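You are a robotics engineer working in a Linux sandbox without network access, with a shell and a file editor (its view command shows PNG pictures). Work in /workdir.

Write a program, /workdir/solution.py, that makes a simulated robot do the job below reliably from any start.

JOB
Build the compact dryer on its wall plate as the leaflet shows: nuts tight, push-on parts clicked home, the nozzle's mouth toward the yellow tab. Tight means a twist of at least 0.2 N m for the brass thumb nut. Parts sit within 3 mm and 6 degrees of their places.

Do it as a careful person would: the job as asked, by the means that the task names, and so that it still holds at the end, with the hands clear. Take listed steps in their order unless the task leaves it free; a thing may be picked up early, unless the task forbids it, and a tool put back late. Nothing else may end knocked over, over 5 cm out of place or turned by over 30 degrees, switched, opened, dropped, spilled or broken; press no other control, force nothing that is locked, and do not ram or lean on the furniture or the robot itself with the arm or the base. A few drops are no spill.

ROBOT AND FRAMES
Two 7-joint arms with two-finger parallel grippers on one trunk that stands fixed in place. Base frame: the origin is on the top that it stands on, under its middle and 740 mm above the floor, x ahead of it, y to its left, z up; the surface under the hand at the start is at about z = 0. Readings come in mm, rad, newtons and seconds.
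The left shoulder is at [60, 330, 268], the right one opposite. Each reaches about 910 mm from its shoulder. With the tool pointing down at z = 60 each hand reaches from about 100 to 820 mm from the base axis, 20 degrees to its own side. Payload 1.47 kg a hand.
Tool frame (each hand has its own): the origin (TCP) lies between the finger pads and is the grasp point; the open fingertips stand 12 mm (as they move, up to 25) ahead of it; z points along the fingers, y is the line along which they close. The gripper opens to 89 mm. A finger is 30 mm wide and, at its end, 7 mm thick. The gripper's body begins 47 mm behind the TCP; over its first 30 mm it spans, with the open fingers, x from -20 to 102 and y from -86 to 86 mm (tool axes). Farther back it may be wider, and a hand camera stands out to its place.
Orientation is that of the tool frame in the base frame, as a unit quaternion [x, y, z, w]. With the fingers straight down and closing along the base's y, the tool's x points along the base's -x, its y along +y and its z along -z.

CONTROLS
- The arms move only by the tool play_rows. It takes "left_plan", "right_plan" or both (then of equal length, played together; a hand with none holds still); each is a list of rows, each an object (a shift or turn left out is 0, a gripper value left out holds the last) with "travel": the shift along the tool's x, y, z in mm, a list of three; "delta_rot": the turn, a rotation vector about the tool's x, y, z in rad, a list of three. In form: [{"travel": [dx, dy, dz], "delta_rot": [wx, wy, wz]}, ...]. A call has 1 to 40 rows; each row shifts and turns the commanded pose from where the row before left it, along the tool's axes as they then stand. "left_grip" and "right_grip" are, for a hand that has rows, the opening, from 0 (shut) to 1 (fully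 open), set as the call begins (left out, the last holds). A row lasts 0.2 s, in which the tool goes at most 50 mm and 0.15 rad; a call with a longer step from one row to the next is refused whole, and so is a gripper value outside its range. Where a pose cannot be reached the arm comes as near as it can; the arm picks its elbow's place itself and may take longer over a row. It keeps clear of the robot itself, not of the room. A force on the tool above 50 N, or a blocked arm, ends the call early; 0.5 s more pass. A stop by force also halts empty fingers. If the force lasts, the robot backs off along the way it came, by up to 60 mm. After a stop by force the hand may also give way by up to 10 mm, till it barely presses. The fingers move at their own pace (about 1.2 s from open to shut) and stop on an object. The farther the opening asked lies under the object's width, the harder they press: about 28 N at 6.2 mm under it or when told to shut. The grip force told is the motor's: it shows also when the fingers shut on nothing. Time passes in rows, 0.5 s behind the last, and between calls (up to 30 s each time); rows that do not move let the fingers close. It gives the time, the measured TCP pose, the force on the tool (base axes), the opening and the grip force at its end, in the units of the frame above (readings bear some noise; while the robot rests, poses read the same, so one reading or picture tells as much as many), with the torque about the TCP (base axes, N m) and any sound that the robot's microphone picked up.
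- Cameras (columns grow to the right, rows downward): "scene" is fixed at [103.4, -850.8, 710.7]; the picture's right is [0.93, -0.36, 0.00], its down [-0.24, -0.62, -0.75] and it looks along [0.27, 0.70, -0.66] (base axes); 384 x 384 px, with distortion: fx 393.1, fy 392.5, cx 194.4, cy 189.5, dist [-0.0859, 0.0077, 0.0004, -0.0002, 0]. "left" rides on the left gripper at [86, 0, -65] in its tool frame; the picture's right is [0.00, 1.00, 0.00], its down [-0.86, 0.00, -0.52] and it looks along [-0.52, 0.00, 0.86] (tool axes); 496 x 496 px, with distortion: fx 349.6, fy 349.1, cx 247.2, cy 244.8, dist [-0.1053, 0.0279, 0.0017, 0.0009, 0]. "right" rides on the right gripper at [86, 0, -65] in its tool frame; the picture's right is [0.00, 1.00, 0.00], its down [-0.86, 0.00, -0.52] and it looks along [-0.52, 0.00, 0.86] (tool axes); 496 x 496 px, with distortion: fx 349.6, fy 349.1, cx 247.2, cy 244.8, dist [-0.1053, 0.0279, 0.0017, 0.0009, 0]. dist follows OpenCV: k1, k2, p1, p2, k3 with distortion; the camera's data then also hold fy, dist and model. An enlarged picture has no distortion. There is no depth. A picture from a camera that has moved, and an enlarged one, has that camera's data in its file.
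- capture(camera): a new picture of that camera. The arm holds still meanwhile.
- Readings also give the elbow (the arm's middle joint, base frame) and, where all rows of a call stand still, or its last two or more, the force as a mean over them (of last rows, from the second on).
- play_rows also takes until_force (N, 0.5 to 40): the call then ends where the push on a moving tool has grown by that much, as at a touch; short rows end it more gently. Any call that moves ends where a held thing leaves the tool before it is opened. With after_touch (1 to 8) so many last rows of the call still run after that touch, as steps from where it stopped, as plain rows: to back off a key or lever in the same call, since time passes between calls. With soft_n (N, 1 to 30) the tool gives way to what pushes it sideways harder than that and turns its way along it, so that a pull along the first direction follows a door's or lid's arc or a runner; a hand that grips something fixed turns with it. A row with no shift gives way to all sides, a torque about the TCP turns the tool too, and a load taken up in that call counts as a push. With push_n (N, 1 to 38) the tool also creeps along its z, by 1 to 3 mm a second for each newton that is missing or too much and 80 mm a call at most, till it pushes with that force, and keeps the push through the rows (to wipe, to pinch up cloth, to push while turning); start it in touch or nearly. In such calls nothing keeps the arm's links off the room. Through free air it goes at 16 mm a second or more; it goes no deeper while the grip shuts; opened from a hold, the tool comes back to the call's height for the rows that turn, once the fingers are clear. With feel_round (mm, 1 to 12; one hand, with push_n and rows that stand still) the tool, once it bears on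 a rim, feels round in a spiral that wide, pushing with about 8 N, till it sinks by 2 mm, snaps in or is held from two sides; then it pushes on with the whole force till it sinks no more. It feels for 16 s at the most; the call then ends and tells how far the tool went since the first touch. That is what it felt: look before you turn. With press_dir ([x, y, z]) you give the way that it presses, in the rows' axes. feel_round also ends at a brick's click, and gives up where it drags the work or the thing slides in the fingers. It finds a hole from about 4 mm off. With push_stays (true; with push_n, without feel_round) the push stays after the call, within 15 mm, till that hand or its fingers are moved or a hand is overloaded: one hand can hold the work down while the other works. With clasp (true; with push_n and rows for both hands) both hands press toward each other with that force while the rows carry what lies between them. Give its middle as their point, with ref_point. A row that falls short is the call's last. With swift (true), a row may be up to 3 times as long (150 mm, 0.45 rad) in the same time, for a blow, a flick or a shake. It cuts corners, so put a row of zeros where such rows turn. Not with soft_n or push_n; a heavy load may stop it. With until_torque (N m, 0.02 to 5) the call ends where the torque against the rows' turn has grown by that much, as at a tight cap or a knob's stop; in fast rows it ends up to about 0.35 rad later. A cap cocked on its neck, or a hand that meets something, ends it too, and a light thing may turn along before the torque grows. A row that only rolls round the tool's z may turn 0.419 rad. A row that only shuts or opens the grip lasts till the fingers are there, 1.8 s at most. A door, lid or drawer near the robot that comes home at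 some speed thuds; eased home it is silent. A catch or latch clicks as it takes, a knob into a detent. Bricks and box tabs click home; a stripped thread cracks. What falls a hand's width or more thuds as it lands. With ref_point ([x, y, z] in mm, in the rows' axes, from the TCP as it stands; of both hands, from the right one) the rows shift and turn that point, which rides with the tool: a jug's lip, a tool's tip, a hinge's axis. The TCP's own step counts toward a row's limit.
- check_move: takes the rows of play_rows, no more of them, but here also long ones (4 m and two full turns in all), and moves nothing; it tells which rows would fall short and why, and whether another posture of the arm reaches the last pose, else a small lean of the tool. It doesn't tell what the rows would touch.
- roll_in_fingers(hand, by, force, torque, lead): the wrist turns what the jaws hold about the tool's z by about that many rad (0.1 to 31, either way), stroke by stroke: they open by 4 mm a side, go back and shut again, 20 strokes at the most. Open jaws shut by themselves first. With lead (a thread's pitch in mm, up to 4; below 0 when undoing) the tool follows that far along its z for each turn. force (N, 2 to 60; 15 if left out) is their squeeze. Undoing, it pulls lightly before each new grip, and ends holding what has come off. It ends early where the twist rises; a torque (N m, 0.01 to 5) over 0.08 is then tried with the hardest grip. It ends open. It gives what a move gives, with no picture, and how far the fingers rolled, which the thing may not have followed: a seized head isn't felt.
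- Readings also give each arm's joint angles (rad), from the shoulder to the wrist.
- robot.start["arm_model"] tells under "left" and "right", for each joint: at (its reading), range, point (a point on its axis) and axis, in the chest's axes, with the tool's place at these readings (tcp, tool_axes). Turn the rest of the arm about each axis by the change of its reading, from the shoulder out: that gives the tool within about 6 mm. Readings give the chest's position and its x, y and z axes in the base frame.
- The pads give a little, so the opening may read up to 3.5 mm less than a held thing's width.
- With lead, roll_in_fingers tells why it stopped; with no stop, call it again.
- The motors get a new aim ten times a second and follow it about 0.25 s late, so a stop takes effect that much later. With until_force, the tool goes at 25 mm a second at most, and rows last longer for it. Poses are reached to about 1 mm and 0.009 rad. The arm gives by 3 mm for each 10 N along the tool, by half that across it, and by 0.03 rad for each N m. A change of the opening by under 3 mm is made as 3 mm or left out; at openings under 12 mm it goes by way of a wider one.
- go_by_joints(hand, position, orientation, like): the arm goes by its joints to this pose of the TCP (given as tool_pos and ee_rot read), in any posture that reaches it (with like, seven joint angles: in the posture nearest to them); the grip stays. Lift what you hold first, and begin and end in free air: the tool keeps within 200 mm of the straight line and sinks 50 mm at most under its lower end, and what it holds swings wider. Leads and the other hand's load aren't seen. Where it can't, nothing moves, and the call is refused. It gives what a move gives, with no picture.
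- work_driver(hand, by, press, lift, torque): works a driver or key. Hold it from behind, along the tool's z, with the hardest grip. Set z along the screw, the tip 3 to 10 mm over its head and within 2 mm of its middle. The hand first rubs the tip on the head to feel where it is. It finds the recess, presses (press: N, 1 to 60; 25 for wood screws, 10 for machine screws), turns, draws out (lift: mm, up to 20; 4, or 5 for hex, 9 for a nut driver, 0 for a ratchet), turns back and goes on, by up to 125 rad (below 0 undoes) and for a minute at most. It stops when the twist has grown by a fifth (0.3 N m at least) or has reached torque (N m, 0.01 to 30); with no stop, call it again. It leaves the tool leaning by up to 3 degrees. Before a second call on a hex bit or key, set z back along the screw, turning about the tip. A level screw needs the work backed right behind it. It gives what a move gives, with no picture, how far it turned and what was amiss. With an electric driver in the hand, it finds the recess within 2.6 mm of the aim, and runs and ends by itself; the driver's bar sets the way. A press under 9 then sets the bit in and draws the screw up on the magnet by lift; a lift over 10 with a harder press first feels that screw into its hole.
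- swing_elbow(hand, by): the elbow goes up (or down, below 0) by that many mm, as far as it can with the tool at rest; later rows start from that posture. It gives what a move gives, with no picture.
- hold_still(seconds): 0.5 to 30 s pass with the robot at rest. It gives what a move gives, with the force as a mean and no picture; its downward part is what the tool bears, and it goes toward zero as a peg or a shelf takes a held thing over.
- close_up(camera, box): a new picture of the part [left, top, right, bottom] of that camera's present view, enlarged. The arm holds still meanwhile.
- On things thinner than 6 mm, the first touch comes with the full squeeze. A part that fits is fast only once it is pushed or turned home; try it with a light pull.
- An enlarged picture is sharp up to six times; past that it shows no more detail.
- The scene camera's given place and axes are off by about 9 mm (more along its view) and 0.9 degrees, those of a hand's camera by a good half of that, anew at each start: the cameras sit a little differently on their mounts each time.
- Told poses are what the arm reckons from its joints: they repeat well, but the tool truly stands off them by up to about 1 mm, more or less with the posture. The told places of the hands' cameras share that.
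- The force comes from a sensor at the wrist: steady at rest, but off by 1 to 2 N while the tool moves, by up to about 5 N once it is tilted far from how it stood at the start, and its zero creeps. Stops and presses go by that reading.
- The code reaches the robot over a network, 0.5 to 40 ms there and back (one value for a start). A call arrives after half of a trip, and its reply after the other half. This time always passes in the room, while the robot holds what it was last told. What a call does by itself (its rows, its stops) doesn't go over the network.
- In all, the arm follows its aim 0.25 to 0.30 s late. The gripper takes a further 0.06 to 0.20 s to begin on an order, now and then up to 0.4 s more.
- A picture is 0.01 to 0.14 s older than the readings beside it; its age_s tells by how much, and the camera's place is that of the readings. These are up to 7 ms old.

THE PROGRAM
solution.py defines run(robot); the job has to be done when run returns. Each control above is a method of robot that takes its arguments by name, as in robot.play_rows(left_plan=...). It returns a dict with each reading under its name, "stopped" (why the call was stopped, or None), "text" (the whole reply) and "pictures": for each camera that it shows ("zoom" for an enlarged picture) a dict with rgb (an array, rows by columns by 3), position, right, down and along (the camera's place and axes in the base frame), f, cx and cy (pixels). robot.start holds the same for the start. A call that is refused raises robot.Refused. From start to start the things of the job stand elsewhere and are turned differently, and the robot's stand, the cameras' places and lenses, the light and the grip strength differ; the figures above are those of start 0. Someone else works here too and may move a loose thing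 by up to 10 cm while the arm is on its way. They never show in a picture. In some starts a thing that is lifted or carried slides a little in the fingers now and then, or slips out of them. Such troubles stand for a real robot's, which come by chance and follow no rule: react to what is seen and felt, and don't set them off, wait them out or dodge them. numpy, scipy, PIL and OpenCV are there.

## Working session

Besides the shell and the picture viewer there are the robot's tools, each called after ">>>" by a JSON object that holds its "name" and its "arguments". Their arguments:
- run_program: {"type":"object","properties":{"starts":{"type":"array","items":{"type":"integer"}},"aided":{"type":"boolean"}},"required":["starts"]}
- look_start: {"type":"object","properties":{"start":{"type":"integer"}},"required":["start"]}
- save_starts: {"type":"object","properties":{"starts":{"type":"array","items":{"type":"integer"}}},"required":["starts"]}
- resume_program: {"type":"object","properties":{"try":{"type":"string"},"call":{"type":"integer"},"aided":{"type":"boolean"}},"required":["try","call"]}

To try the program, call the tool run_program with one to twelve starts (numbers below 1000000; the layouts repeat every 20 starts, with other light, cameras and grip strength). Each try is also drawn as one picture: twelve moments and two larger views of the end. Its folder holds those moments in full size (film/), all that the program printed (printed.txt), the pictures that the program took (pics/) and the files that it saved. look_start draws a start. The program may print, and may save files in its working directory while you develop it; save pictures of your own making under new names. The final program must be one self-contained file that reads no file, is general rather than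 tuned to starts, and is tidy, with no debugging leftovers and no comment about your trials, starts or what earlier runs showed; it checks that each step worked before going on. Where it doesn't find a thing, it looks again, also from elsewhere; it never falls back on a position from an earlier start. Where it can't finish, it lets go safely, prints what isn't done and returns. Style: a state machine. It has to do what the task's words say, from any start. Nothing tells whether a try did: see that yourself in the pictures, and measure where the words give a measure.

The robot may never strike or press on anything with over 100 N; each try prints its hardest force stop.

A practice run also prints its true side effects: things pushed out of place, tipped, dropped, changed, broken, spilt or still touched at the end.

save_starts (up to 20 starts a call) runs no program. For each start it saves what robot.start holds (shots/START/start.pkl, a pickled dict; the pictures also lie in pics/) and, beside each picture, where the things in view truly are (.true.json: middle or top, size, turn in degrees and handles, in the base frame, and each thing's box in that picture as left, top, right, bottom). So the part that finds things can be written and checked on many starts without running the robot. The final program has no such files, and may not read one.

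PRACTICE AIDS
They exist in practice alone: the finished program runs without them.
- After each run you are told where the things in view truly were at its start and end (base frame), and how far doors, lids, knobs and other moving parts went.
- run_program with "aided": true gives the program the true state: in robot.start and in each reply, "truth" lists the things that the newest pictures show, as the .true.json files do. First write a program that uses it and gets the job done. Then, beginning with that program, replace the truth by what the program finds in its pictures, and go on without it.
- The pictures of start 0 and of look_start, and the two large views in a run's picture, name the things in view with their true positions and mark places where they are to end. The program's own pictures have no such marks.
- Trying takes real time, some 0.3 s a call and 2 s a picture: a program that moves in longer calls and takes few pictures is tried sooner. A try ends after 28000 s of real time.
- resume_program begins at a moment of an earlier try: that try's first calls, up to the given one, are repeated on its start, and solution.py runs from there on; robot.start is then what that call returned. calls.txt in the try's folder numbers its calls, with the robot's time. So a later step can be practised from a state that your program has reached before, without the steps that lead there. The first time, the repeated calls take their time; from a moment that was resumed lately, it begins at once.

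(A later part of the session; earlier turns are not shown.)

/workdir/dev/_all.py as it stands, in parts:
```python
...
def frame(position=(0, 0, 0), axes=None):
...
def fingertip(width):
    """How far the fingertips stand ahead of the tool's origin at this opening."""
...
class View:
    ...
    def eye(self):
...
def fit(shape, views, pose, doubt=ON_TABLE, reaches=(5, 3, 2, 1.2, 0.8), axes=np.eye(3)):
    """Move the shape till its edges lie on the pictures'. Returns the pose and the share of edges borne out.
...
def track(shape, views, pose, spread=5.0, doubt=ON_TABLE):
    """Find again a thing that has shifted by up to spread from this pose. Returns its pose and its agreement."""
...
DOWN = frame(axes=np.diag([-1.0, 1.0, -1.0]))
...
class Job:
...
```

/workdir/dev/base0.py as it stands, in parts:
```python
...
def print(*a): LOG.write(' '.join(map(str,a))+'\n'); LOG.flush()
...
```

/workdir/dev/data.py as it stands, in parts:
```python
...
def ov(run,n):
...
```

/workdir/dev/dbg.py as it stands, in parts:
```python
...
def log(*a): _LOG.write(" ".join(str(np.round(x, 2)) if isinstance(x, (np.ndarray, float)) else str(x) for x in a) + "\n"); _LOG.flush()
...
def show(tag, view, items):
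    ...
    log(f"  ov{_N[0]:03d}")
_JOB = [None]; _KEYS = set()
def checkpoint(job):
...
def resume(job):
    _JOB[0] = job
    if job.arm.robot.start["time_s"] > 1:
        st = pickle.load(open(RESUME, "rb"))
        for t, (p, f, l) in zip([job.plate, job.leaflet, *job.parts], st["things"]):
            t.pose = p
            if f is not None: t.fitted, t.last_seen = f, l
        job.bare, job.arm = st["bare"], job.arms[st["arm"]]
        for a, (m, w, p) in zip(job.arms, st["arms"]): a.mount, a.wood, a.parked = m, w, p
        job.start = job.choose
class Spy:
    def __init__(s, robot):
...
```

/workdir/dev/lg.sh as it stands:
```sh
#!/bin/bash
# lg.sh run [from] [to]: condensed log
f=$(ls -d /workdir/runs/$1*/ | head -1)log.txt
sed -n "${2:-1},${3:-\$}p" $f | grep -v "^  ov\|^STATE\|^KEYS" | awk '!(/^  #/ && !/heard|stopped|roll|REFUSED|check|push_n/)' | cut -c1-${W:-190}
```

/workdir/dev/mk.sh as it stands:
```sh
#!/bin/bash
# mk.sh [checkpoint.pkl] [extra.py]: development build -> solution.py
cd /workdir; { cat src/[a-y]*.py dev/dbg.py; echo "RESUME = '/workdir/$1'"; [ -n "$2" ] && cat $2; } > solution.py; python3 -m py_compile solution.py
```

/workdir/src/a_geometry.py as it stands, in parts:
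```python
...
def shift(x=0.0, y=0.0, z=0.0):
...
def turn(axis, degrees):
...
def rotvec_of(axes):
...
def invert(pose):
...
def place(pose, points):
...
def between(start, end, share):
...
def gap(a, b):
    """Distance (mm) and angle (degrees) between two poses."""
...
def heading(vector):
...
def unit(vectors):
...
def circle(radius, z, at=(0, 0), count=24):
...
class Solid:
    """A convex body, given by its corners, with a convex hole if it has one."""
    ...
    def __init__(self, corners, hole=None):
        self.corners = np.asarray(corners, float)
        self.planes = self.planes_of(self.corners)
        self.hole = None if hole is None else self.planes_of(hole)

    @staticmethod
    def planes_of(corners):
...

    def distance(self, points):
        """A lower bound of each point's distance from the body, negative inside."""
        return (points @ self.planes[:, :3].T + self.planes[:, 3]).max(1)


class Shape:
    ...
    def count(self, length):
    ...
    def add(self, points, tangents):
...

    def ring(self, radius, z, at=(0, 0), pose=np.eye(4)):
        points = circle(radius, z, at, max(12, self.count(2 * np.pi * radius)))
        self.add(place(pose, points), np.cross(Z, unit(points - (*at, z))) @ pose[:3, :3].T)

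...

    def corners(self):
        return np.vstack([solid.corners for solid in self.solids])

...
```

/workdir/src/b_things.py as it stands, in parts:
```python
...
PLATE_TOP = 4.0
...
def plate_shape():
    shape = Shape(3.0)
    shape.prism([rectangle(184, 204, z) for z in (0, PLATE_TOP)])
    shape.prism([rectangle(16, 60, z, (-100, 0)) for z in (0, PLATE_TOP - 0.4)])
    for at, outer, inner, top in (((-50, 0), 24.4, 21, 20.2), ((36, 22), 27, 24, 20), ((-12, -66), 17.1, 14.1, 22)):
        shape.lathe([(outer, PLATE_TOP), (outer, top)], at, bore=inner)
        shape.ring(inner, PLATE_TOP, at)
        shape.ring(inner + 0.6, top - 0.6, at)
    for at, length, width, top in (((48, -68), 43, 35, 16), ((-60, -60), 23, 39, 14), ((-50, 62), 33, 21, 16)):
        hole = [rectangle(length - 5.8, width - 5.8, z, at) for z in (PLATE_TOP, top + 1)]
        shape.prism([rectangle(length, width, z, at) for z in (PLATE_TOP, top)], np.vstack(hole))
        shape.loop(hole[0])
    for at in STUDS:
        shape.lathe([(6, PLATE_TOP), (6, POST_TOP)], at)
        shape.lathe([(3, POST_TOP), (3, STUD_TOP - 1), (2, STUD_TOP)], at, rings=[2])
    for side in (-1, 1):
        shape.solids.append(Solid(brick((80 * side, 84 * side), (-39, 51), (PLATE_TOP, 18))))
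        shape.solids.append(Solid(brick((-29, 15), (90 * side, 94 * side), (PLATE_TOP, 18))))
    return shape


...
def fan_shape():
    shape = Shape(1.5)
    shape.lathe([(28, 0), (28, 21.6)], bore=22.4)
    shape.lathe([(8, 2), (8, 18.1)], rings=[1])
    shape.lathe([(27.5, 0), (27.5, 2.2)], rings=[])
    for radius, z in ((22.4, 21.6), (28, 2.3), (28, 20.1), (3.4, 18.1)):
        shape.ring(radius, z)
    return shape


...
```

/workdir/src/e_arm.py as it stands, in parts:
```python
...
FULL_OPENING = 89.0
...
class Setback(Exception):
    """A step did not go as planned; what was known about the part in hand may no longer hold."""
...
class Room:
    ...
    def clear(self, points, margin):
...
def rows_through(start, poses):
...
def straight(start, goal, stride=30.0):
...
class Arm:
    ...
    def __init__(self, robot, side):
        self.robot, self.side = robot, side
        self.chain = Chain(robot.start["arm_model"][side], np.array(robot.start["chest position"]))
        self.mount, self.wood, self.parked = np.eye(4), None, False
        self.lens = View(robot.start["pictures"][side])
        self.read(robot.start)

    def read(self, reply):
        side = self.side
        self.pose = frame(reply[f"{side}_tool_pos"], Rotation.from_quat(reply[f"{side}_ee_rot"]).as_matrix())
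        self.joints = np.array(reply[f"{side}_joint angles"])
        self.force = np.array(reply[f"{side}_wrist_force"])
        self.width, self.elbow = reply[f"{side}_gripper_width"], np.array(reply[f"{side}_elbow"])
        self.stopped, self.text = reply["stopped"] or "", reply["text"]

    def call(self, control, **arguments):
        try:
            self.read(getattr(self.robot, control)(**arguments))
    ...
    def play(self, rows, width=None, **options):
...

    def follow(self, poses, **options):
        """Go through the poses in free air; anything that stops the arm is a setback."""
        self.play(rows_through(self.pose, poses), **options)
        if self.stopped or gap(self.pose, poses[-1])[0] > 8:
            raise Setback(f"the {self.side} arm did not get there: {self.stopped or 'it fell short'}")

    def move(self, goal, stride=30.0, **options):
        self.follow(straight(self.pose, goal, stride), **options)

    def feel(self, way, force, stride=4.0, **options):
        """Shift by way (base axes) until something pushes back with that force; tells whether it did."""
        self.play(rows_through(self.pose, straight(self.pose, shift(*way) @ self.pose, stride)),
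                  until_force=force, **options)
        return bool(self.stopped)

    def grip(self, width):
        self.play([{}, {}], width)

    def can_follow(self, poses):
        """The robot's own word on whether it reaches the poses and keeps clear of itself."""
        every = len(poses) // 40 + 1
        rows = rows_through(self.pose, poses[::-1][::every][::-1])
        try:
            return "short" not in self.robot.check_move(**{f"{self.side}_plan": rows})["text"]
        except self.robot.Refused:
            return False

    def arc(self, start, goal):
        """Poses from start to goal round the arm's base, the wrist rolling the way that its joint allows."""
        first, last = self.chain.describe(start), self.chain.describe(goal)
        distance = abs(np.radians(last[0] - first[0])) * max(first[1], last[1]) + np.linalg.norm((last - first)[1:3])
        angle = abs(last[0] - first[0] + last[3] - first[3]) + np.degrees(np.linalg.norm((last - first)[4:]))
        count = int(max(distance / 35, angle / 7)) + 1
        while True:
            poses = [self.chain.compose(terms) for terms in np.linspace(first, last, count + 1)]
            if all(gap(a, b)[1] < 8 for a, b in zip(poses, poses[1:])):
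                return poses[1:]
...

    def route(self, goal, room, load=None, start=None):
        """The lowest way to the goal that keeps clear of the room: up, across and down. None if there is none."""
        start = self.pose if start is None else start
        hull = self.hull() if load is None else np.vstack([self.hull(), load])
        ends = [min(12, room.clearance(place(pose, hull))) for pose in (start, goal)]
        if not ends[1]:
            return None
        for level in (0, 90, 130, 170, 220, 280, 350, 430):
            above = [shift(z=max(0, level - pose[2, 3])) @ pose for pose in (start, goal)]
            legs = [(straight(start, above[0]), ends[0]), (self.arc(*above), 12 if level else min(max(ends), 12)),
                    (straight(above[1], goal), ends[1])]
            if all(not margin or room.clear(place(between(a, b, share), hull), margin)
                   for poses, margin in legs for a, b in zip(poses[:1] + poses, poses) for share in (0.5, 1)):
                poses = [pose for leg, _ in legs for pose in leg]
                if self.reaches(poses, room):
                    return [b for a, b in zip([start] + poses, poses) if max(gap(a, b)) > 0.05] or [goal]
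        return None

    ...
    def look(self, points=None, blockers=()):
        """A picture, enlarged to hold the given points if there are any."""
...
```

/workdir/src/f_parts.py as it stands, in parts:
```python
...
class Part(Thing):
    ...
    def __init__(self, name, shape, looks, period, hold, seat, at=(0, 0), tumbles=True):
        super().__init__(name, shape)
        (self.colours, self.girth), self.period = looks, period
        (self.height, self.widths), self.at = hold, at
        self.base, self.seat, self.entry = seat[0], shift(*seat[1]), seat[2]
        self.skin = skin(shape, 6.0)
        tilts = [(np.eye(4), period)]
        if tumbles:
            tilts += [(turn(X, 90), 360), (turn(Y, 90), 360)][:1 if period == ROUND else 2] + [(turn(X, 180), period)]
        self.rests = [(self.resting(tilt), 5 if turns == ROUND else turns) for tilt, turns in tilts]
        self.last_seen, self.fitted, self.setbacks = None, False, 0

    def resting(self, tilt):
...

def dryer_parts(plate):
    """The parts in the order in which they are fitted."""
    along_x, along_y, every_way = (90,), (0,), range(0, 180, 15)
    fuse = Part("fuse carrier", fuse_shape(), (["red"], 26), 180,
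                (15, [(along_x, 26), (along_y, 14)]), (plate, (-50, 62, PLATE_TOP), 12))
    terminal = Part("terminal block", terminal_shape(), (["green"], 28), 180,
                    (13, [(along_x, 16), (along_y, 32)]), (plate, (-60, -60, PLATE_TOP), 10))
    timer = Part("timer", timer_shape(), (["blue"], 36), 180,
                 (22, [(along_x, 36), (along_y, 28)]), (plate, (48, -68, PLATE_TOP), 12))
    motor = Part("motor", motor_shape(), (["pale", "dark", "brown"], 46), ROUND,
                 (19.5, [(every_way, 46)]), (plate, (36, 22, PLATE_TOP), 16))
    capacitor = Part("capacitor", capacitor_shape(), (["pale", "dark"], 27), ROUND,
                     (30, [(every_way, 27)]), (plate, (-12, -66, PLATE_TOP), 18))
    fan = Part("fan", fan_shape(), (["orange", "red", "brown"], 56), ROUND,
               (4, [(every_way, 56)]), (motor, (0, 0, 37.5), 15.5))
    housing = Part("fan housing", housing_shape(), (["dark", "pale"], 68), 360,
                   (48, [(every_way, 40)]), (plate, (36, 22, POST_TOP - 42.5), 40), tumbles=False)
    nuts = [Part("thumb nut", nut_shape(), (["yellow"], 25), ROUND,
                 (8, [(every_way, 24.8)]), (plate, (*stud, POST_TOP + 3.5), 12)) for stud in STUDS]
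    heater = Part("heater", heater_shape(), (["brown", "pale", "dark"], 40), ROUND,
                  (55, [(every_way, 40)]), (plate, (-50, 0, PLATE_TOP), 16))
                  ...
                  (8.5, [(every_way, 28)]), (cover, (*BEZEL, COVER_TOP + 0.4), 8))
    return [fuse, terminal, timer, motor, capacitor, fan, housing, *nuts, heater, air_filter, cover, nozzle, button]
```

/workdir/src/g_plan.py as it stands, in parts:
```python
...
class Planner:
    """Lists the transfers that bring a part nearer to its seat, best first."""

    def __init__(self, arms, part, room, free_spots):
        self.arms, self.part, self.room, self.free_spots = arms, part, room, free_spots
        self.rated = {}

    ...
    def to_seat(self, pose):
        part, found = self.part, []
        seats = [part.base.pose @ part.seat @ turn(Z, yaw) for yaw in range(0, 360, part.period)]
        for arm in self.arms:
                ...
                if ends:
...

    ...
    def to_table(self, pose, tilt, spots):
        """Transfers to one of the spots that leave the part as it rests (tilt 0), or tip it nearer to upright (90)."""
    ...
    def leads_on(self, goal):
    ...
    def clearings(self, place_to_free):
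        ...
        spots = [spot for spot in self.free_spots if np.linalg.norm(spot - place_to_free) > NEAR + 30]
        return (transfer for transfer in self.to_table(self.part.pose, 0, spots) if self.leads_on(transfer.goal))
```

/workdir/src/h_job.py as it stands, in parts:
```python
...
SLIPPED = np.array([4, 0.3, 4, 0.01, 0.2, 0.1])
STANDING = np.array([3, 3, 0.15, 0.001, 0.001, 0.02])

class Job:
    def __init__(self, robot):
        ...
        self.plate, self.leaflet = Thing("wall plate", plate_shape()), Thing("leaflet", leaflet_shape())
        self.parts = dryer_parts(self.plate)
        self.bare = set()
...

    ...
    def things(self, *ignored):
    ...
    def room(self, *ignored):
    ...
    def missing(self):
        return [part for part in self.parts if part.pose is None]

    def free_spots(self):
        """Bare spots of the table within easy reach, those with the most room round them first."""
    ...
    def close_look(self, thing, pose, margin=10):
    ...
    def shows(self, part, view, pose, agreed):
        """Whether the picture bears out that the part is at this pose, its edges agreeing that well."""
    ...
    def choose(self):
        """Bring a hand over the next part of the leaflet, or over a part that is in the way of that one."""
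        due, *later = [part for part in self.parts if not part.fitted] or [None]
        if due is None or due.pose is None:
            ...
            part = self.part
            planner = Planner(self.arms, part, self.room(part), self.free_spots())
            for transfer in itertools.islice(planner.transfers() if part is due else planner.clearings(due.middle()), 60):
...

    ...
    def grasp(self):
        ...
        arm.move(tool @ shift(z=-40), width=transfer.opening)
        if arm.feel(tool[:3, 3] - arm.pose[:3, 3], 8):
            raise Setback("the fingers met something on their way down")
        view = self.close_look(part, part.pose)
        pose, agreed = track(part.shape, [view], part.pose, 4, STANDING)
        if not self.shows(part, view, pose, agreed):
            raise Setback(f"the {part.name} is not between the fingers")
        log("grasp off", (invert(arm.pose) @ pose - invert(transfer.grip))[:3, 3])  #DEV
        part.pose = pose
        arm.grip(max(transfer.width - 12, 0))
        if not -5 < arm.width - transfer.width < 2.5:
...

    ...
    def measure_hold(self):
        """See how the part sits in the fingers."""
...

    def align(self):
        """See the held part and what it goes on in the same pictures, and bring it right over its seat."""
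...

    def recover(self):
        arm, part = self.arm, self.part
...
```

```bash
cd /workdir; python3 - <<'E'
p='src/a_geometry.py'; s=open(p).read()
s=s.replace('''        self.corners = np.asarray(corners, float)
        self.planes = self.planes_of(self.corners)
        self.hole = None if hole is None else self.planes_of(hole)
''','''        self.corners, self.hole_corners = np.asarray(corners, float), hole
        self.planes = self.planes_of(self.corners)
        self.hole = None if hole is None else self.planes_of(hole)

    def moved(self, pose):
        return Solid(place(pose, self.corners), None if self.hole is None else place(pose, self.hole_corners))
''')
s=s.replace('''    def distance(self, points):
        """A lower bound of each point's distance from the body, negative inside."""
        return (points @ self.planes[:, :3].T + self.planes[:, 3]).max(1)

''','')
s=s.replace('''    def corners(self):
        return np.vstack([solid.corners''','''    def include(self, other, pose):
        """Take in another shape that stands upright at this pose."""
        self.add(place(pose, other.points), other.tangents @ pose[:3, :3].T)
        centres = place(pose, other.walls[:, [0, 1, 3]])
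        self.walls = np.vstack([self.walls, np.c_[centres[:, :2], other.walls[:, 2], centres[:, 2], other.walls[:, 4]]])
        self.solids += [solid.moved(pose) for solid in other.solids]

    def corners(self):
        return np.vstack([solid.corners''')
s=s.replace('''    def ring(self, radius, z, at=(0, 0), pose=np.eye(4)):
        points = circle(radius, z, at, max(12, self.count(2 * np.pi * radius)))
        self.add(place(pose, points), np.cross(Z, unit(points - (*at, z))) @ pose[:3, :3].T)''','''    def ring(self, radius, z, at=(0, 0)):
        points = circle(radius, z, at, max(12, self.count(2 * np.pi * radius)))
        self.add(points, np.cross(Z, unit(points - (*at, z))))''')
open(p,'w').write(s)

p='src/b_things.py'; s=open(p).read()
s=s.replace("(((-50, 0), 24.4, 21, 20.2), ((36, 22), 27, 24, 20), ((-12, -66), 17.1, 14.1, 22))","(((-48, 0), 24.5, 21, 18), ((36, 22), 26.9, 24, 19.9), ((-12, -66), 17, 14.2, 21.9))")
s=s.replace("(8, 18.1)","(8, 15.6)").replace("((22.4, 21.6), (28, 2.3), (28, 20.1), (3.4, 18.1))","((22.4, 21.6), (28, 2.2), (28, 20.2), (3.35, 15.6))")
open(p,'w').write(s)

p='src/f_parts.py'; s=open(p).read()
s=s.replace('''        self.last_seen, self.fitted, self.setbacks = None, False, 0
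''','''        self.last_seen, self.fitted, self.setbacks = None, None, 0

    def place_on_plate(self):
        """Its seat in the plate's frame, going by where the part under it has come to sit."""
        return self.seat if self.base is None else self.base.fitted @ self.seat
''')
s=s.replace("def dryer_parts(plate):","def dryer_parts():").replace("(plate, (","(None, (").replace("(None, (-50, 0, PLATE_TOP), 16)","(None, (-48, 0, PLATE_TOP), 14)")
open(p,'w').write(s)

p='src/g_plan.py'; s=open(p).read()
s=s.replace('''    def __init__(self, arms, part, room, free_spots):
        self.arms, self.part, self.room, self.free_spots = arms, part, room, free_spots
''','''    def __init__(self, arms, part, seat, room, free_spots):
        self.arms, self.part, self.seat, self.room, self.free_spots = arms, part, seat, room, free_spots
''').replace("seats = [part.base.pose @ part.seat @ turn(Z, yaw)","seats = [self.seat @ turn(Z, yaw)")
s=s.replace('''        return (transfer for transfer in self.to_table(self.part.pose, 0, spots) if self.leads_on(transfer.goal))''','''        return self.to_table(self.part.pose, 0, spots)''')
open(p,'w').write(s)

p='src/e_arm.py'; s=open(p).read()
s=s.replace('''        self.read(robot.start)
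''','''        self.sounds = []
        self.read(robot.start)
''')
s=s.replace('''        self.stopped, self.text = reply["stopped"] or "", reply["text"]
''','''        self.stopped, self.text = reply["stopped"] or "", reply["text"]
        self.sounds.append(str(reply.get("heard", "")))
        self.aim = self.pose
''')
a=s.index("    def follow(self, poses"); b=s.index("    def can_follow")
s=s[:a]+'''    def follow(self, poses, **options):
        """Go through the poses in free air; anything that stops the arm is a setback.

        Rows count from the commanded pose, which isn't told: aim is a running estimate of it.
        """
        goal = poses[-1]
        for _ in range(2):
            self.play(rows_through(self.aim, poses), **options)
            miss = gap(self.pose, goal)[0]
            if self.stopped or miss > 20:
                break
            if miss < 2:
                log("  miss", (self.pose - goal)[:3, 3], np.degrees(rotvec_of(self.pose @ invert(goal))))  #DEV
                self.aim = between(goal, self.pose, 0.25)
                return
            poses = straight(self.pose, goal)
        if self.stopped or miss > 5:
            raise Setback(f"the {self.side} arm did not get there: {self.stopped or 'it fell short'}")

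    def move(self, goal, stride=30.0, **options):
        self.follow(straight(self.aim, goal, stride), **options)

    def feel(self, way, force, stride=4.0):
        """Shift by way (base axes) until something pushes back with that force; tells whether it did."""
        start, way = self.aim, np.asarray(way, float)
        self.play(rows_through(start, straight(start, shift(*way) @ start, stride)), until_force=force)
        share = (self.pose - start)[:3, 3] @ way / (way @ way) if self.stopped else 1
        self.aim = shift(*share * way) @ start
        return bool(self.stopped)

    def grip(self, width):
        aim = self.aim
        self.play([{}, {}], width)
        self.aim = aim

'''+s[b:]
s=s.replace("start = self.pose if start is None else start","start = self.aim").replace("def route(self, goal, room, load=None, start=None):","def route(self, goal, room, load=None):")
open(p,'w').write(s)

p='src/h_job.py'; s=open(p).read()
s=s.replace("dryer_parts(self.plate)","dryer_parts()")
s=s.replace("if part.pose is None]","if part.pose is None and part.fitted is None]")
s=s.replace("if not part.fitted]","if part.fitted is None]")
s=s.replace("planner = Planner(self.arms, part, self.room(part), self.free_spots())","planner = Planner(self.arms, part, self.plate.pose @ due.place_on_plate(), self.room(part), self.free_spots())")
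s=s.replace('''        if arm.feel(tool[:3, 3] - arm.pose[:3, 3], 8):''','''        if arm.feel(tool[:3, 3] - arm.aim[:3, 3], 8):''')
s=s.replace('''        pose, agreed = track(part.shape, [view], part.pose, 4, STANDING)
        if not self.shows(part, view, pose, agreed):''','''        pose, agreed = max(fit(part.shape, [view], part.pose, NEARBY, (3, 2, 1.2, 0.8)),
                           track(part.shape, [view], part.pose, 3, NEARBY), key=lambda entry: entry[1])
        if not self.shows(part, view, pose, agreed):''')
s=s.replace("STANDING = ","NEARBY = np.array([2, 2, 1, 0.001, 0.001, 0.02])\nSTANDING = ")
s=s.replace("        part.pose = pose\n        arm.grip(max","        part.pose = pose\n        arm.grip(max")
a=s.index("    def align(self):"); b=s.index("    def recover(self):")
s=s[:a]+'''    def sight_plate(self, views, part_pose):
        """Find the plate, with all that is fitted on it, in these pictures; the part's goal follows it."""
        plate, seat = self.plate, invert(self.plate.pose) @ self.transfer.goal
        for view in views:
            view.blockers[1:] = [(self.part.shape, part_pose), *self.things(plate, self.part, self.body, self.leaflet)]
        pose, agreed = track(plate.shape, views[::-1], plate.pose, 4, NEARBY)
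        log("base", agreed, (pose @ seat - plate.pose @ seat)[:3, 3], heading(pose[:3, 0]), pose[:3, 3])  #DEV
        for view in views: show("base", view, [(plate.shape, pose)])  #DEV
        if agreed > 0.45:
            plate.pose, self.transfer.goal = pose, pose @ seat

    def align(self):
        """See the held part and what it goes on in the same pictures, and bring it right over its seat."""
        arm, part, transfer = self.arm, self.part, self.transfer
        for _ in range(3):
            self.sight_plate([self.measure_hold(), arm.look()], arm.pose @ self.held)
            goal = shift(z=part.entry + 4) @ transfer.goal @ invert(self.held)
            off = np.linalg.norm((goal - arm.pose)[:2, 3])
            arm.move(goal)
            if off < 1.5:
                break
        if part.name in OFFSET: arm.move(shift(*OFFSET[part.name]) @ goal)  #DEV
        return self.insert

    def height_over_seat(self):
        return (self.arm.pose @ self.held)[2, 3] - self.transfer.goal[2, 3]

    def insert(self):
        arm, part, transfer = self.arm, self.part, self.transfer
        aim = arm.aim[:2, 3]
        arm.sounds.clear()
        for _ in range(3):
            arm.feel(-(self.height_over_seat() + 3) * Z, 5, stride=3)
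            height = self.height_over_seat()
            log("touch", height, arm.force, arm.pose[:2, 3] - aim)  #DEV
            if height < 3:
                break
            arm.play([{}] * 3, push_n=9, feel_round=4)
            log("felt", self.height_over_seat(), arm.force, arm.pose[:2, 3] - aim)  #DEV
            if part.name == "thumb nut":
                return self.tighten
            if self.height_over_seat() > height - 1.5:
                raise Setback(f"the {part.name} did not find its seat")
        arm.feel(-(self.height_over_seat() + 12) * Z, 24, stride=1.5)
        log("pushed", self.height_over_seat(), arm.force, arm.pose[:2, 3] - aim)  #DEV
        return self.release

    def tighten(self):
        arm, part = self.arm, self.part
        for _ in range(5):
            arm.call("roll_in_fingers", hand=arm.side, by=31, force=15, torque=0.3, lead=1.5)
            view = self.close_look(part, arm.pose @ self.held)  #DEV
            pose, agreed = fit(part.shape, [view], shift(z=self.height_over_seat()) @ self.transfer.goal, np.array([0.3, 0.3, 5, 0.02, 0.02, 0.001]), (4, 3, 2, 1.2, 0.8))  #DEV
            log("nut", agreed, (pose - self.transfer.goal)[:3, 3], self.height_over_seat()); show("nut", view, [(part.shape, pose)])  #DEV
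            if arm.stopped:
                break
        return self.release

    def release(self):
        arm, part, transfer = self.arm, self.part, self.transfer
        arm.grip(transfer.width + 8)
        part.pose, self.held = transfer.goal, None
        arm.move(shift(z=45) @ arm.pose)
        return self.verify

    def verify(self):
        arm, part, transfer = self.arm, self.part, self.transfer
        arm.grip(FULL_OPENING)
        views = [self.close_look(part, part.pose, 20), arm.look()]
        self.sight_plate(views, part.pose)
        views[0].blockers[1:] = self.things(part)
        pose, agreed = fit(part.shape, views[:1], transfer.goal, np.array([0.7, 0.7, 3, 0.02, 0.02, 0.05]), (4, 3, 2, 1.2, 0.8))
        log("verify", agreed, (pose - transfer.goal)[:3, 3], np.degrees(rotvec_of(pose @ invert(transfer.goal))))  #DEV
        show("ver", views[0], [(part.shape, pose)])  #DEV
        if agreed < 0.4 or gap(pose, transfer.goal)[0] > 3: raise RuntimeError("not seated")  #DEV
        part.pose, part.fitted = None, part.place_on_plate()
        self.plate.shape.include(part.shape, part.fitted)
        checkpoint(self)  #DEV
        return self.choose

'''+s[b:]
open(p,'w').write(s)
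p='dev/dbg.py'; s=open(p).read()
s=s.replace('''            if f is not None: t.fitted, t.last_seen = f, l
''','''            if not isinstance(t, Part): continue
            t.last_seen = l
            if f is True: f = t.place_on_plate()
            if f is not None and f is not False: t.fitted, t.pose = f, None; job.plate.shape.include(t.shape, f)
''').replace("_JOB = [None]; _KEYS = set()","_JOB = [None]; OFFSET = {}")
open(p,'w').write(s)
E
echo 'OFFSET.update({"fan": (2.0, 1.5)})' > dev/x.py; dev/mk.sh runs/014_start0/ck_284.pkl dev/x.py; sed -i 's/\^KEYS/^  miss/' dev/lg.sh
```

```text
(no output)
```

>>> {"name": "resume_program", "arguments": {"try": "014_start0", "call": 284}}

```text
start 0: the program crashed; ended at 957 s after 141 calls; force stops 0; side effects: none; picture: runs/015_start0/film.png
truly, at the start (base frame, mm): white capacitor middle [221.0, 101.0, 26.0], turned 28.0 degrees; fan motor middle [200.0, -96.0, 27.0], turned -135.0 degrees; black fan housing middle [416.0, -354.0, 30.0], turned -86.0 degrees; blue timer middle [449.0, -188.0, 14.0], turned -110.0 degrees; green terminal block middle [269.0, -299.0, 8.0], turned -158.0 degrees; red fuse carrier middle [319.0, 163.0, 7.0], turned 101.0 degrees; orange fan middle [261.0, -195.0, 11.0], turned 77.0 degrees; brass thumb nut middle [160.0, -446.0, 10.0], turned -14.0 degrees; brass thumb nut middle [175.0, -337.0, 10.0], turned -63.0 degrees; yellow air filter middle [346.0, -515.0, 9.0], turned 54.0 degrees; brown heater middle [451.0, 200.0, 20.0], turned 18.0 degrees; white dryer cover middle [487.0, 377.0, 56.0], turned -75.0 degrees; air nozzle middle [214.0, 234.0, 21.0], turned 109.0 degrees; dryer wall plate middle [357.0, -10.0, 41.0], turned -90.0 degrees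; dryer leaflet middle [633.0, -41.0, 133.0], turned -88.0 degrees
truly, at the end (base frame, mm): white capacitor middle [349.0, -74.0, 30.0], turned -15.0 degrees; fan motor middle [396.0, 15.0, 31.0], turned -112.0 degrees; black fan housing middle [384.0, 14.0, 54.0], turned -89.0 degrees; blue timer middle [409.0, -75.0, 25.0], turned -89.0 degrees; green terminal block middle [301.0, -69.0, 18.0], turned -90.0 degrees; red fuse carrier middle [309.0, 54.0, 20.0], turned -89.0 degrees; orange fan middle [396.0, 15.0, 54.0], turned 100.0 degrees; brass thumb nut middle [396.0, -39.0, 80.0], turned 127.0 degrees; brass thumb nut middle [395.0, 69.0, 80.0], turned -22.0 degrees; yellow air filter middle [346.0, -515.0, 9.0], turned 54.0 degrees; brown heater middle [451.0, 200.0, 20.0], turned 18.0 degrees; white dryer cover middle [487.0, 377.0, 56.0], turned -75.0 degrees; air nozzle middle [214.0, 234.0, 21.0], turned 109.0 degrees; teal button cap middle [150.0, 157.0, 10.0], turned 5.0 degrees; dryer wall plate middle [352.0, -8.0, 41.0], turned -89.0 degrees; dryer leaflet middle [633.0, -41.0, 133.0], turned -88.0 degrees
Traceback (most recent call last):
  File "solution.py", line 1682, in run
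    job.run()
    ~~~~~~~^^
  File "solution.py", line 1320, in run
    state = state()
  File "solution.py", line 1652, in verify
    if agreed < 0.4 or gap(pose, transfer.goal)[0] > 3: raise RuntimeError("not seated")  #DEV
                                                        ^^^^^^^^^^^^^^^^^^^^^^^^^^^^^^^^
RuntimeError: not seated
```

```bash
cd /workdir; W=260 dev/lg.sh 015 | grep -v "check:\|^inspect\|hold loose" | head -120
```

```text
transfer fan left True 56 82 pick [-69.07 562.8   25.29   0.31  -0.     0.  ] put [-42.94 465.4   67.18  -2.11   0.     0.  ] [400.71  13.1   41.89]
shows fan 0.66 0.93 [ 260.3  -195.35   10.8 ] 1.0
shows fan 0.89 0.86 [ 260.81 -196.21   12.17] 1.0
grasp off [ 1.11 -0.32 -0.96]
hold firm 0.85 [-0.53  0.47  0.28] [-0.01 -0.15  0.05]
base 0.7 [ 0.02 -1.62  0.73] -0.11 [364.81 -10.44   1.01]
hold firm 0.85 [ 0.12 -0.27 -0.08] [-0.   -0.05 -0.  ]
base 0.73 [ 0.41 -0.07  0.3 ] -0.19 [365.25 -10.49   1.28]
  #305 t469.5 play l plan=8 until_force=5 [402.4, 13.8, 82.3] F [-1.0, 1.0, 0.0] w 56.0 stopped in row 4 (left hand): FORCE
touch 14.56 [-1.  1.  0.] [-0.28  0.14]
  #306 t474.0 play l plan=3 push_n=9 feel_round=4 [400.9, 13.4, 69.1] F [-0.4, 0.2, 1.2] w 56.0 the left tool went since the first touch: [-1.7, 0.3, -13.2] | stopped in row 3 (left hand): it sank and bears again, or is held from two sides; the commanded pose 
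felt 1.36 [-0.4  0.2  1.2] [-1.78 -0.26]
  #307 t475.2 play l plan=2 until_force=5 [401.1, 13.3, 69.1] F [-0.2, 0.5, 1.1] w 56.0 stopped in row 2 (left hand): FORCE
touch 1.36 [-0.2  0.5  1.1] [-1.58 -0.36]
  #308 t477.9 play l plan=9 until_force=24 [401.5, 12.6, 66.6] F [0.1, -0.7, 1.3] w 56.0 stopped in row 9 (left hand): FORCE
pushed -1.13 [ 0.1 -0.7  1.3] [-1.18 -1.06]
base 0.72 [ 0.12 -0.01 -0.54] -0.28 [365.26 -10.52   0.84]
verify 0.79 [0.21 0.68 2.13] [0.38 0.23 0.  ]
CHECKPOINT 313
transfer fan housing right True 40 66 pick [ -3.74 368.04  71.77  52.52   0.     0.  ] put [ 45.03 482.65  96.75  -0.31  -0.    -0.  ] [401.31  11.37  24.99]
shows fan housing 0.58 0.9 [ 416.   -354.25   30.06] 1.0
shows fan housing 0.72 0.92 [ 416.04 -353.66   31.5 ] 1.0
grasp off [ 0.27  0.13 -2.06]
hold firm 0.66 [-0.05 -0.1   0.25] [ 0.06 -0.25 -0.58]
base 0.75 [-0.2   1.1  -0.43] 0.04 [365.17  -9.64   0.46]
  #329 t511.9 play r plan=16 until_force=5 [400.8, 12.5, 95.5] F [0.1, 0.7, 0.5] w 39.5 stopped in row 16 (right hand): FORCE
touch 0.7 [0.1 0.7 0.5] [0.65 0.34]
  #330 t514.4 play r plan=9 until_force=24 [400.9, 12.4, 95.5] F [0.1, 0.4, 1.0] w 39.5 stopped in row 9 (right hand): FORCE
pushed 0.7 [0.1 0.4 1. ] [0.75 0.24]
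base 0.79 [-0.18  0.51 -0.04] 0.01 [364.96  -9.09   0.43]
verify 0.65 [ 1.24 -0.35  1.16] [ 0.31 -1.96 -0.16]
CHECKPOINT 335
transfer thumb nut right False 24.8 50.8 pick [-49.08 158.22  31.6    8.42  -0.05   0.35] put [ -2.07 285.3   31.6   -0.47   0.     0.35] [ 340. -340.    0.]
shows thumb nut 0.83 0.94 [ 160.06 -445.75    9.9 ] 1.0
shows thumb nut 0.91 0.71 [ 160.75 -446.36   10.96] 1.0
grasp off [ 0.45  0.08 -1.82]
hold firm 0.92 [-0.04 -0.48  0.05] [ 0.    0.01 -0.16]
  #347 t540.9 play r plan=7 until_force=2.5 [344.3, -340.8, 31.1] F [0.0, 0.1, 0.1] w 24.9 stopped in row 5 (right hand): FORCE
transfer thumb nut right True 24.8 50.8 pick [ -2.07 280.18  32.98  -0.48  -0.     0.  ] put [ 40.3  446.94 103.63  19.71  -0.     0.  ] [400.89 -40.9   70.65]
shows thumb nut 0.87 0.9 [ 339.17 -340.52    9.9 ] 1.0
shows thumb nut 0.93 0.92 [ 339.67 -340.13   10.79] 1.0
grasp off [ 0.18 -0.61 -1.17]
hold firm 0.95 [ 0.   -0.6   0.09] [-0.07 -0.05 -0.04]
base 0.6 [-0.45 -0.36 -0.19] -0.04 [364.48  -9.21   0.37]
  #362 t558.3 play r plan=7 until_force=5 [401.0, -42.0, 108.6] F [-0.2, -0.5, 0.8] w 24.9 stopped in row 5 (right hand): FORCE
touch 6.23 [-0.2 -0.5  0.8] [ 0.14 -0.17]
  #363 t575.5 play r plan=3 push_n=9 feel_round=4 [398.0, -44.3, 105.9] F [3.7, -7.4, 8.2] w 24.3 the right tool went since the first touch: [-2.8, -2.2, -2.7]
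felt 3.52 [ 3.7 -7.4  8.2] [-2.86 -2.47]
  #364 t640.6 roll r by=31 force=15 torque=0.3 lead=1.5 [398.3, -43.7, 102.8] F [0.0, -0.1, 0.3] w 37.2 fingers rolled: 18.675 | strokes: 7
nut 0.66 [-0.32 -0.3   1.04] 0.44
  #366 t702.7 roll r by=31 force=15 torque=0.3 lead=1.5 [398.1, -45.1, 99.3] F [0.0, 0.2, 0.7] w 35.9 fingers rolled: 15.708 | strokes: 6
nut 0.68 [-0.33 -0.22 -1.58] -3.07
  #368 t727.5 roll r by=31 force=15 torque=0.3 lead=1.5 [398.4, -45.1, 98.3] F [-0.1, -0.1, 0.6] w 35.9 fingers rolled: 2.321 | strokes: 3 | stopped: the twist at the wrist rose to the torque asked for
nut 0.42 [-0.01  0.36 -4.44] -4.07
base 0.7 [-2.34 -3.31  0.23] -0.98 [362.64 -11.86   0.65]
verify 0.93 [ 0.11 -0.04  0.75] [ 0.    0.19 -0.  ]
CHECKPOINT 374
transfer thumb nut left False 24.8 50.8 pick [-79.83 677.85  31.6   82.39  -0.35   0.05] put [-74.52 615.31  31.6   40.15  -0.23   0.27] [ 220. -260.    0.]
shows thumb nut 0.89 0.95 [ 174.45 -337.99    9.9 ] 1.0
shows thumb nut 0.93 0.89 [ 175.96 -338.46   11.47] 1.0
grasp off [ 1.67 -0.45 -1.  ]
hold firm 0.94 [0.22 0.8  0.33] [ 0.01  0.   -0.45]
  #398 t764.6 play l plan=7 until_force=2.5 [222.7, -261.4, 32.9] F [-0.5, 1.1, 1.5] w 24.9 stopped in row 6 (left hand): FORCE
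transfer thumb nut left True 24.8 50.8 pick [-74.83 611.41  32.98  -4.54   0.     0.  ] put [-38.12 432.11 103.83  -7.86   0.     0.  ] [399.95  63.42  70.85]
shows thumb nut 0.86 0.91 [ 219.1  -259.15    9.9 ] 1.0
shows thumb nut 0.91 0.92 [ 219.23 -259.31   11.11] 1.0
grasp off [ 0.09 -0.14 -1.68]
hold firm 0.93 [-0.    0.52  0.09] [ 0.02 -0.25  0.02]
base 0.58 [ 0.08 -1.73 -0.  ] -1.51 [362.11 -13.25   0.61]
  #413 t784.2 play l plan=7 until_force=5 [400.1, 62.2, 113.0] F [-0.4, 0.4, 0.3] w 24.9 stopped in row 4 (left hand): FORCE
touch 10.67 [-0.4  0.4  0.3] [ 0.01 -0.14]
  #414 t801.4 play l plan=3 push_n=9 feel_round=4 [394.8, 68.6, 106.8] F [-6.3, 5.5, 10.7] w 23.9 the left tool went since the first touch: [-5.5, 6.2, -5.8]
felt 4.47 [-6.3  5.5 10.7] [-5.29  6.26]
  #415 t865.9 roll l by=31 force=15 torque=0.3 lead=1.5 [395.1, 68.2, 103.7] F [-0.2, 0.5, 0.4] w 35.9 fingers rolled: 18.151 | strokes: 7
nut 0.26 [0.1  0.11 2.84] 1.36
  #417 t928.1 roll l by=31 force=15 torque=0.3 lead=1.5 [394.9, 67.9, 101.8] F [-0.4, 0.8, 0.4] w 36.5 fingers rolled: 15.708 | strokes: 6
nut 0.29 [0.01 0.1  1.89] -0.53
  #419 t952.8 roll l by=31 force=15 torque=0.3 lead=1.5 [394.6, 67.7, 100.6] F [-0.3, 1.3, 0.2] w 37.2 fingers rolled: 2.321 | strokes: 3 | stopped: the twist at the wrist rose to the torque asked for
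nut 0.23 [-0.15  0.14 -2.02] -1.73
base 0.28 [-1.98  2.32  0.17] -1.97 [359.54 -10.62   0.78]
verify 0.15 [ 0.15  0.16 -0.81] [-0.04  0.25  0.  ]
```

View /workdir/runs/015_start0/film.png

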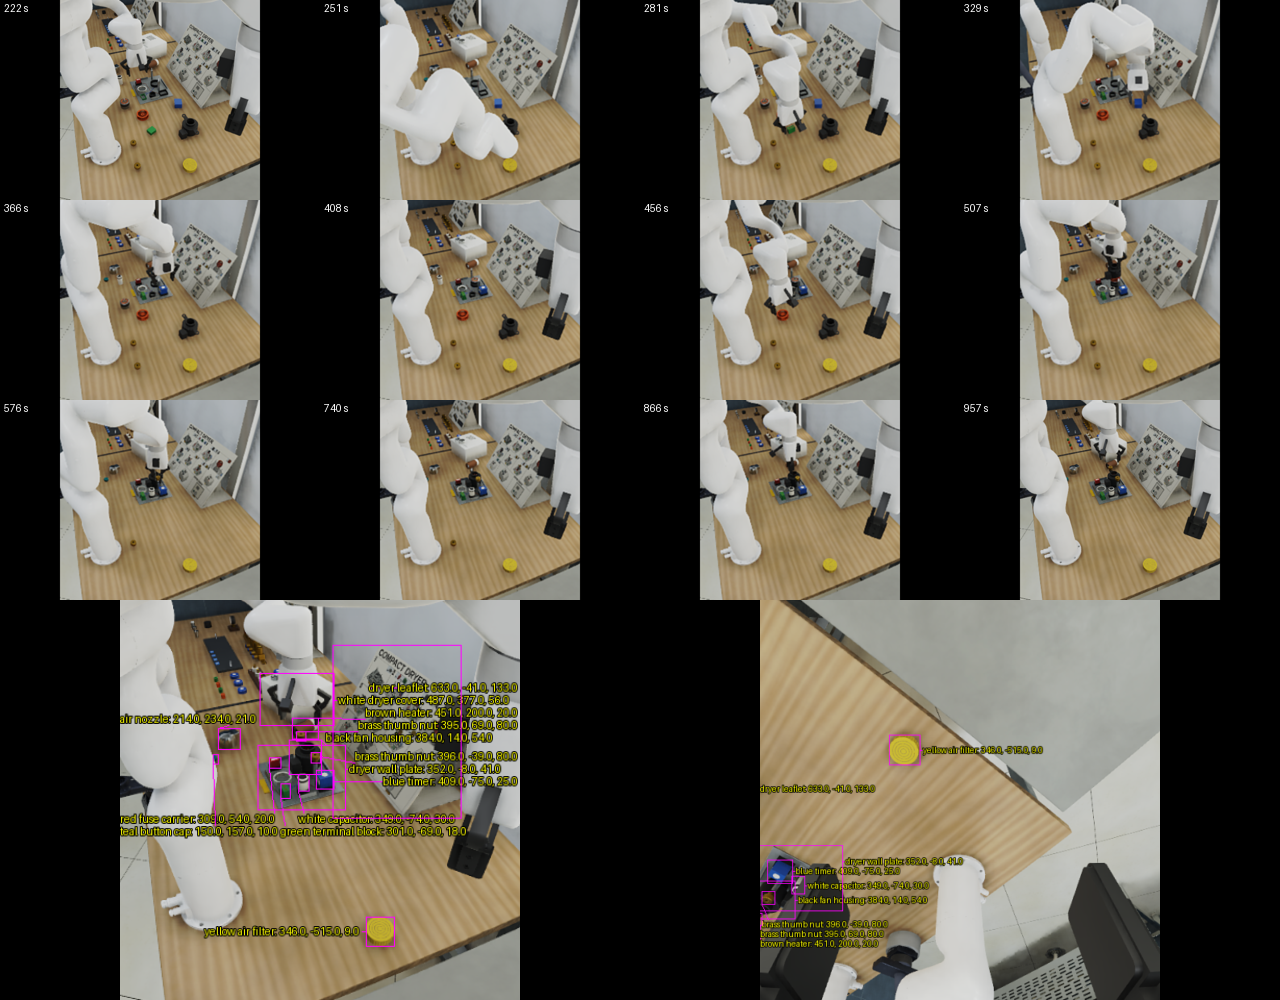

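```bash
cd /workdir
cat > dev/x.py <<'E'
def experiment(self):
    arm = self.arm
    for at, top in (((36, 22), 59), ((-12, -66), 56)):
        tool = self.plate.pose @ shift(*at, top + 24.5 + 8) @ turn(Z, -45) @ DOWN
        arm.move(shift(z=30) @ tool, width=0); arm.grip(0); arm.move(tool)
        for f in (4, 15, 25, 39):
            arm.feel(-(22) * Z, f, stride=1.5)
            log("press", f, arm.pose[2, 3] - 24.5)
        arm.move(shift(z=40) @ tool)
Job.choose = experiment
E
dev/mk.sh runs/015_start0/ck_313.pkl dev/x.py
```

```text
(no output)
```

>>> {"name": "resume_program", "arguments": {"try": "015_start0", "call": 313}}

```text
start 0: the program ran to its end; ended at 516 s after 18 calls; force stops 0; side effects: none; picture: runs/016_start0/film.png
truly, at the start (base frame, mm): white capacitor middle [221.0, 101.0, 26.0], turned 28.0 degrees; fan motor middle [200.0, -96.0, 27.0], turned -135.0 degrees; black fan housing middle [416.0, -354.0, 30.0], turned -86.0 degrees; blue timer middle [449.0, -188.0, 14.0], turned -110.0 degrees; green terminal block middle [269.0, -299.0, 8.0], turned -158.0 degrees; red fuse carrier middle [319.0, 163.0, 7.0], turned 101.0 degrees; orange fan middle [261.0, -195.0, 11.0], turned 77.0 degrees; brass thumb nut middle [160.0, -446.0, 10.0], turned -14.0 degrees; brass thumb nut middle [175.0, -337.0, 10.0], turned -63.0 degrees; yellow air filter middle [346.0, -515.0, 9.0], turned 54.0 degrees; brown heater middle [451.0, 200.0, 20.0], turned 18.0 degrees; white dryer cover middle [487.0, 377.0, 56.0], turned -75.0 degrees; air nozzle middle [214.0, 234.0, 21.0], turned 109.0 degrees; dryer wall plate middle [357.0, -10.0, 41.0], turned -90.0 degrees; dryer leaflet middle [633.0, -41.0, 133.0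], turned -88.0 degrees
truly, at the end (base frame, mm): white capacitor middle [353.0, -76.0, 30.0], turned -16.0 degrees; fan motor middle [402.0, 12.0, 31.0], turned -113.0 degrees; black fan housing middle [416.0, -354.0, 30.0], turned -86.0 degrees; blue timer middle [413.0, -78.0, 25.0], turned -90.0 degrees; green terminal block middle [305.0, -70.0, 18.0], turned -90.0 degrees; red fuse carrier middle [315.0, 52.0, 20.0], turned -90.0 degrees; orange fan middle [402.0, 12.0, 53.0], turned 99.0 degrees; brass thumb nut middle [160.0, -446.0, 10.0], turned -14.0 degrees; brass thumb nut middle [175.0, -337.0, 10.0], turned -63.0 degrees; yellow air filter middle [346.0, -515.0, 9.0], turned 54.0 degrees; brown heater middle [451.0, 200.0, 20.0], turned 18.0 degrees; white dryer cover middle [487.0, 377.0, 56.0], turned -75.0 degrees; air nozzle middle [214.0, 234.0, 21.0], turned 109.0 degrees; teal button cap middle [150.0, 157.0, 10.0], turned 5.0 degrees; dryer wall plate middle [357.0, -10.0, 41.0], turned -90.0 degrees; dryer leaflet middle [633.0, -41.0, 133.0], turned -88.0 degrees
```

```bash
cd /workdir; W=260 dev/lg.sh 016; grep -h "  miss" runs/015_start0/log.txt | python3 -c "
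import sys,re,numpy as np
a=np.array([[float(x) for x in re.findall(r'-?\d+\.?\d*',l)] for l in sys.stdin]); print(len(a),a.mean(0).round(2),a.std(0).round(2))"
```

```text
  #319 t494.1 play l plan=15 until_force=4 [401.5, 11.5, 84.0] F [-0.2, 1.1, 0.6] w 0.0 stopped in row 8 (left hand): FORCE
press 4 59.5
  #320 t496.0 play l plan=15 until_force=15 [401.9, 10.8, 83.7] F [-0.3, 0.9, 1.3] w 0.0 stopped in row 6 (left hand): FORCE
press 15 59.2
  #321 t498.3 play l plan=15 until_force=25 [401.5, 10.8, 82.7] F [-0.8, 1.2, 2.6] w 0.0 heard: snap | stopped in row 9 (left hand): FORCE
press 25 58.2
  #322 t501.3 play l plan=15 until_force=39 [401.7, 10.3, 82.7] F [-0.6, 0.6, 0.9] w 0.0 stopped in row 12 (left hand): FORCE
press 39 58.2
  #327 t507.5 play l plan=15 until_force=4 [352.7, -76.6, 80.3] F [-0.3, 0.6, 0.7] w 0.0 stopped in row 8 (left hand): FORCE
press 4 55.8
  #328 t509.3 play l plan=15 until_force=15 [352.7, -77.0, 80.3] F [0.2, 0.8, 1.0] w 0.0 stopped in row 6 (left hand): FORCE
press 15 55.8
  #329 t511.6 play l plan=15 until_force=25 [353.1, -78.3, 80.3] F [-0.4, 0.8, 0.9] w 0.0 stopped in row 9 (left hand): FORCE
press 25 55.8
  #330 t514.9 play l plan=15 until_force=39 [353.6, -77.9, 80.3] F [-0.5, 0.6, 1.0] w 0.0 stopped in row 14 (left hand): FORCE
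press 39 55.8
35 [-0.12 -0.04  0.03 -0.02 -0.01  0.04] [0.49 0.37 0.69 0.15 0.13 0.15]
```

```bash
cd /workdir; python3 - <<'E'
p='src/e_arm.py'; s=open(p).read()
s=s.replace('''    def grip(self, width):''','''    def wiggle(self, radius, push):
        """Go once round a small level circle while pushing along the tool, and end where the work lets it rest."""
        middle = self.aim
        ring = [shift(*point) @ middle for point in circle(radius, 0, count=6 + int(5 * radius))]
        self.play(rows_through(middle, [middle, *ring, ring[0], middle, middle]), push_n=push)
        self.aim = shift(z=(self.pose - middle)[2, 3]) @ middle

    def grip(self, width):''')
open(p,'w').write(s)
p='src/f_parts.py'; s=open(p).read()
s=s.replace("(motor, (0, 0, 37.5), 15.5))","(motor, (0, 0, 38), 15))")
s=s.replace('''    return [fuse, terminal,''','''    for part in (fuse, terminal, timer, fan, heater, air_filter, cover, nozzle, button):
        part.clicks = True
    for nut in nuts:
        nut.thread = 6.2
    return [fuse, terminal,''')
s=s.replace('''        self.last_seen, self.fitted, self.setbacks = None, None, 0
''','''        self.last_seen, self.fitted, self.setbacks = None, None, 0
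        self.clicks, self.thread = False, 0
''')
open(p,'w').write(s)
p='src/h_job.py'; s=open(p).read()
a=s.index("    def insert(self):"); b=s.index("    def release(self):")
s=s[:a]+'''    def insert(self):
        arm, part = self.arm, self.part
        aim = arm.aim[:2, 3]  #DEV
        arm.sounds.clear()
        for radius in (0.8, 1.6, 2.4, 3.2, None):
            arm.feel(-(self.height_over_seat() + 3) * Z, 4, stride=2)
            height = self.height_over_seat()
            log("touch", height, arm.force, arm.pose[:2, 3] - aim)  #DEV
            if height < part.thread + 2.8:
                break
            if radius is None:
                raise Setback(f"the {part.name} did not find its seat")
            arm.wiggle(radius, 6)
            log("felt", radius, self.height_over_seat(), arm.force, arm.pose[:2, 3] - aim)  #DEV
        if part.thread:
            return self.tighten
        arm.feel(-(self.height_over_seat() + 9) * Z, 18 if part.clicks else 10, stride=1.5)
        log("pushed", self.height_over_seat(), arm.force, arm.pose[:2, 3] - aim)  #DEV
        return self.release

    def tighten(self):
        arm, part = self.arm, self.part
        for _ in range(5):
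            arm.call("roll_in_fingers", hand=arm.side, by=31, force=15, torque=0.3, lead=1.0)
            view = self.close_look(part, arm.pose @ self.held)  #DEV
            pose, agreed = fit(part.shape, [view], shift(z=self.height_over_seat()) @ self.transfer.goal, np.array([0.3, 0.3, 5, 0.02, 0.02, 0.001]), (4, 3, 2, 1.2, 0.8))  #DEV
            log("nut", agreed, (pose - self.transfer.goal)[:3, 3], self.height_over_seat()); show("nut", view, [(part.shape, pose)])  #DEV
            if arm.stopped:
                break
        return self.release

'''+s[b:]
s=s.replace('''        if agreed < 0.4 or gap(pose, transfer.goal)[0] > 3: raise RuntimeError("not seated")  #DEV
''','''        if agreed < 0.3 or gap(pose, transfer.goal)[0] > 5: raise RuntimeError("not seated")  #DEV
        if part.clicks and not any(arm.sounds) and not getattr(part, "pressed", 0):
            return self.press
''')
s=s.replace('''    def recover(self):''','''    def press(self):
        """Push the part home with the shut fingers on its top."""
        arm, part = self.arm, self.part
        part.pressed = 1
        top = 15.6 if part.name == "fan" else 98 if part.name == "cover" else part.shape.corners()[:, 2].max()
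        spot = place(self.transfer.goal, (0, 0, top))
        above = frame(spot + (fingertip(0) + 8) * Z, arm.aim[:3, :3])
        arm.move(shift(z=12) @ above)
        arm.grip(0)
        arm.move(above)
        for f in (4, 12, 20, 28, 38):
            arm.feel(-24 * Z, f, stride=1.5)
            log("press", f, arm.pose[2, 3] - fingertip(0) - spot[2])  #DEV
        arm.move(shift(z=20) @ above)
        return self.verify

    def recover(self):''')
open(p,'w').write(s)
E
echo 'OFFSET.update({"fan": (2.0, 1.5), "fan housing": (-1.5,1.5), "thumb nut": (0.9,-0.9), "heater": (-2,1)})' > dev/x.py; dev/mk.sh runs/014_start0/ck_284.pkl dev/x.py
```

```text
(no output)
```

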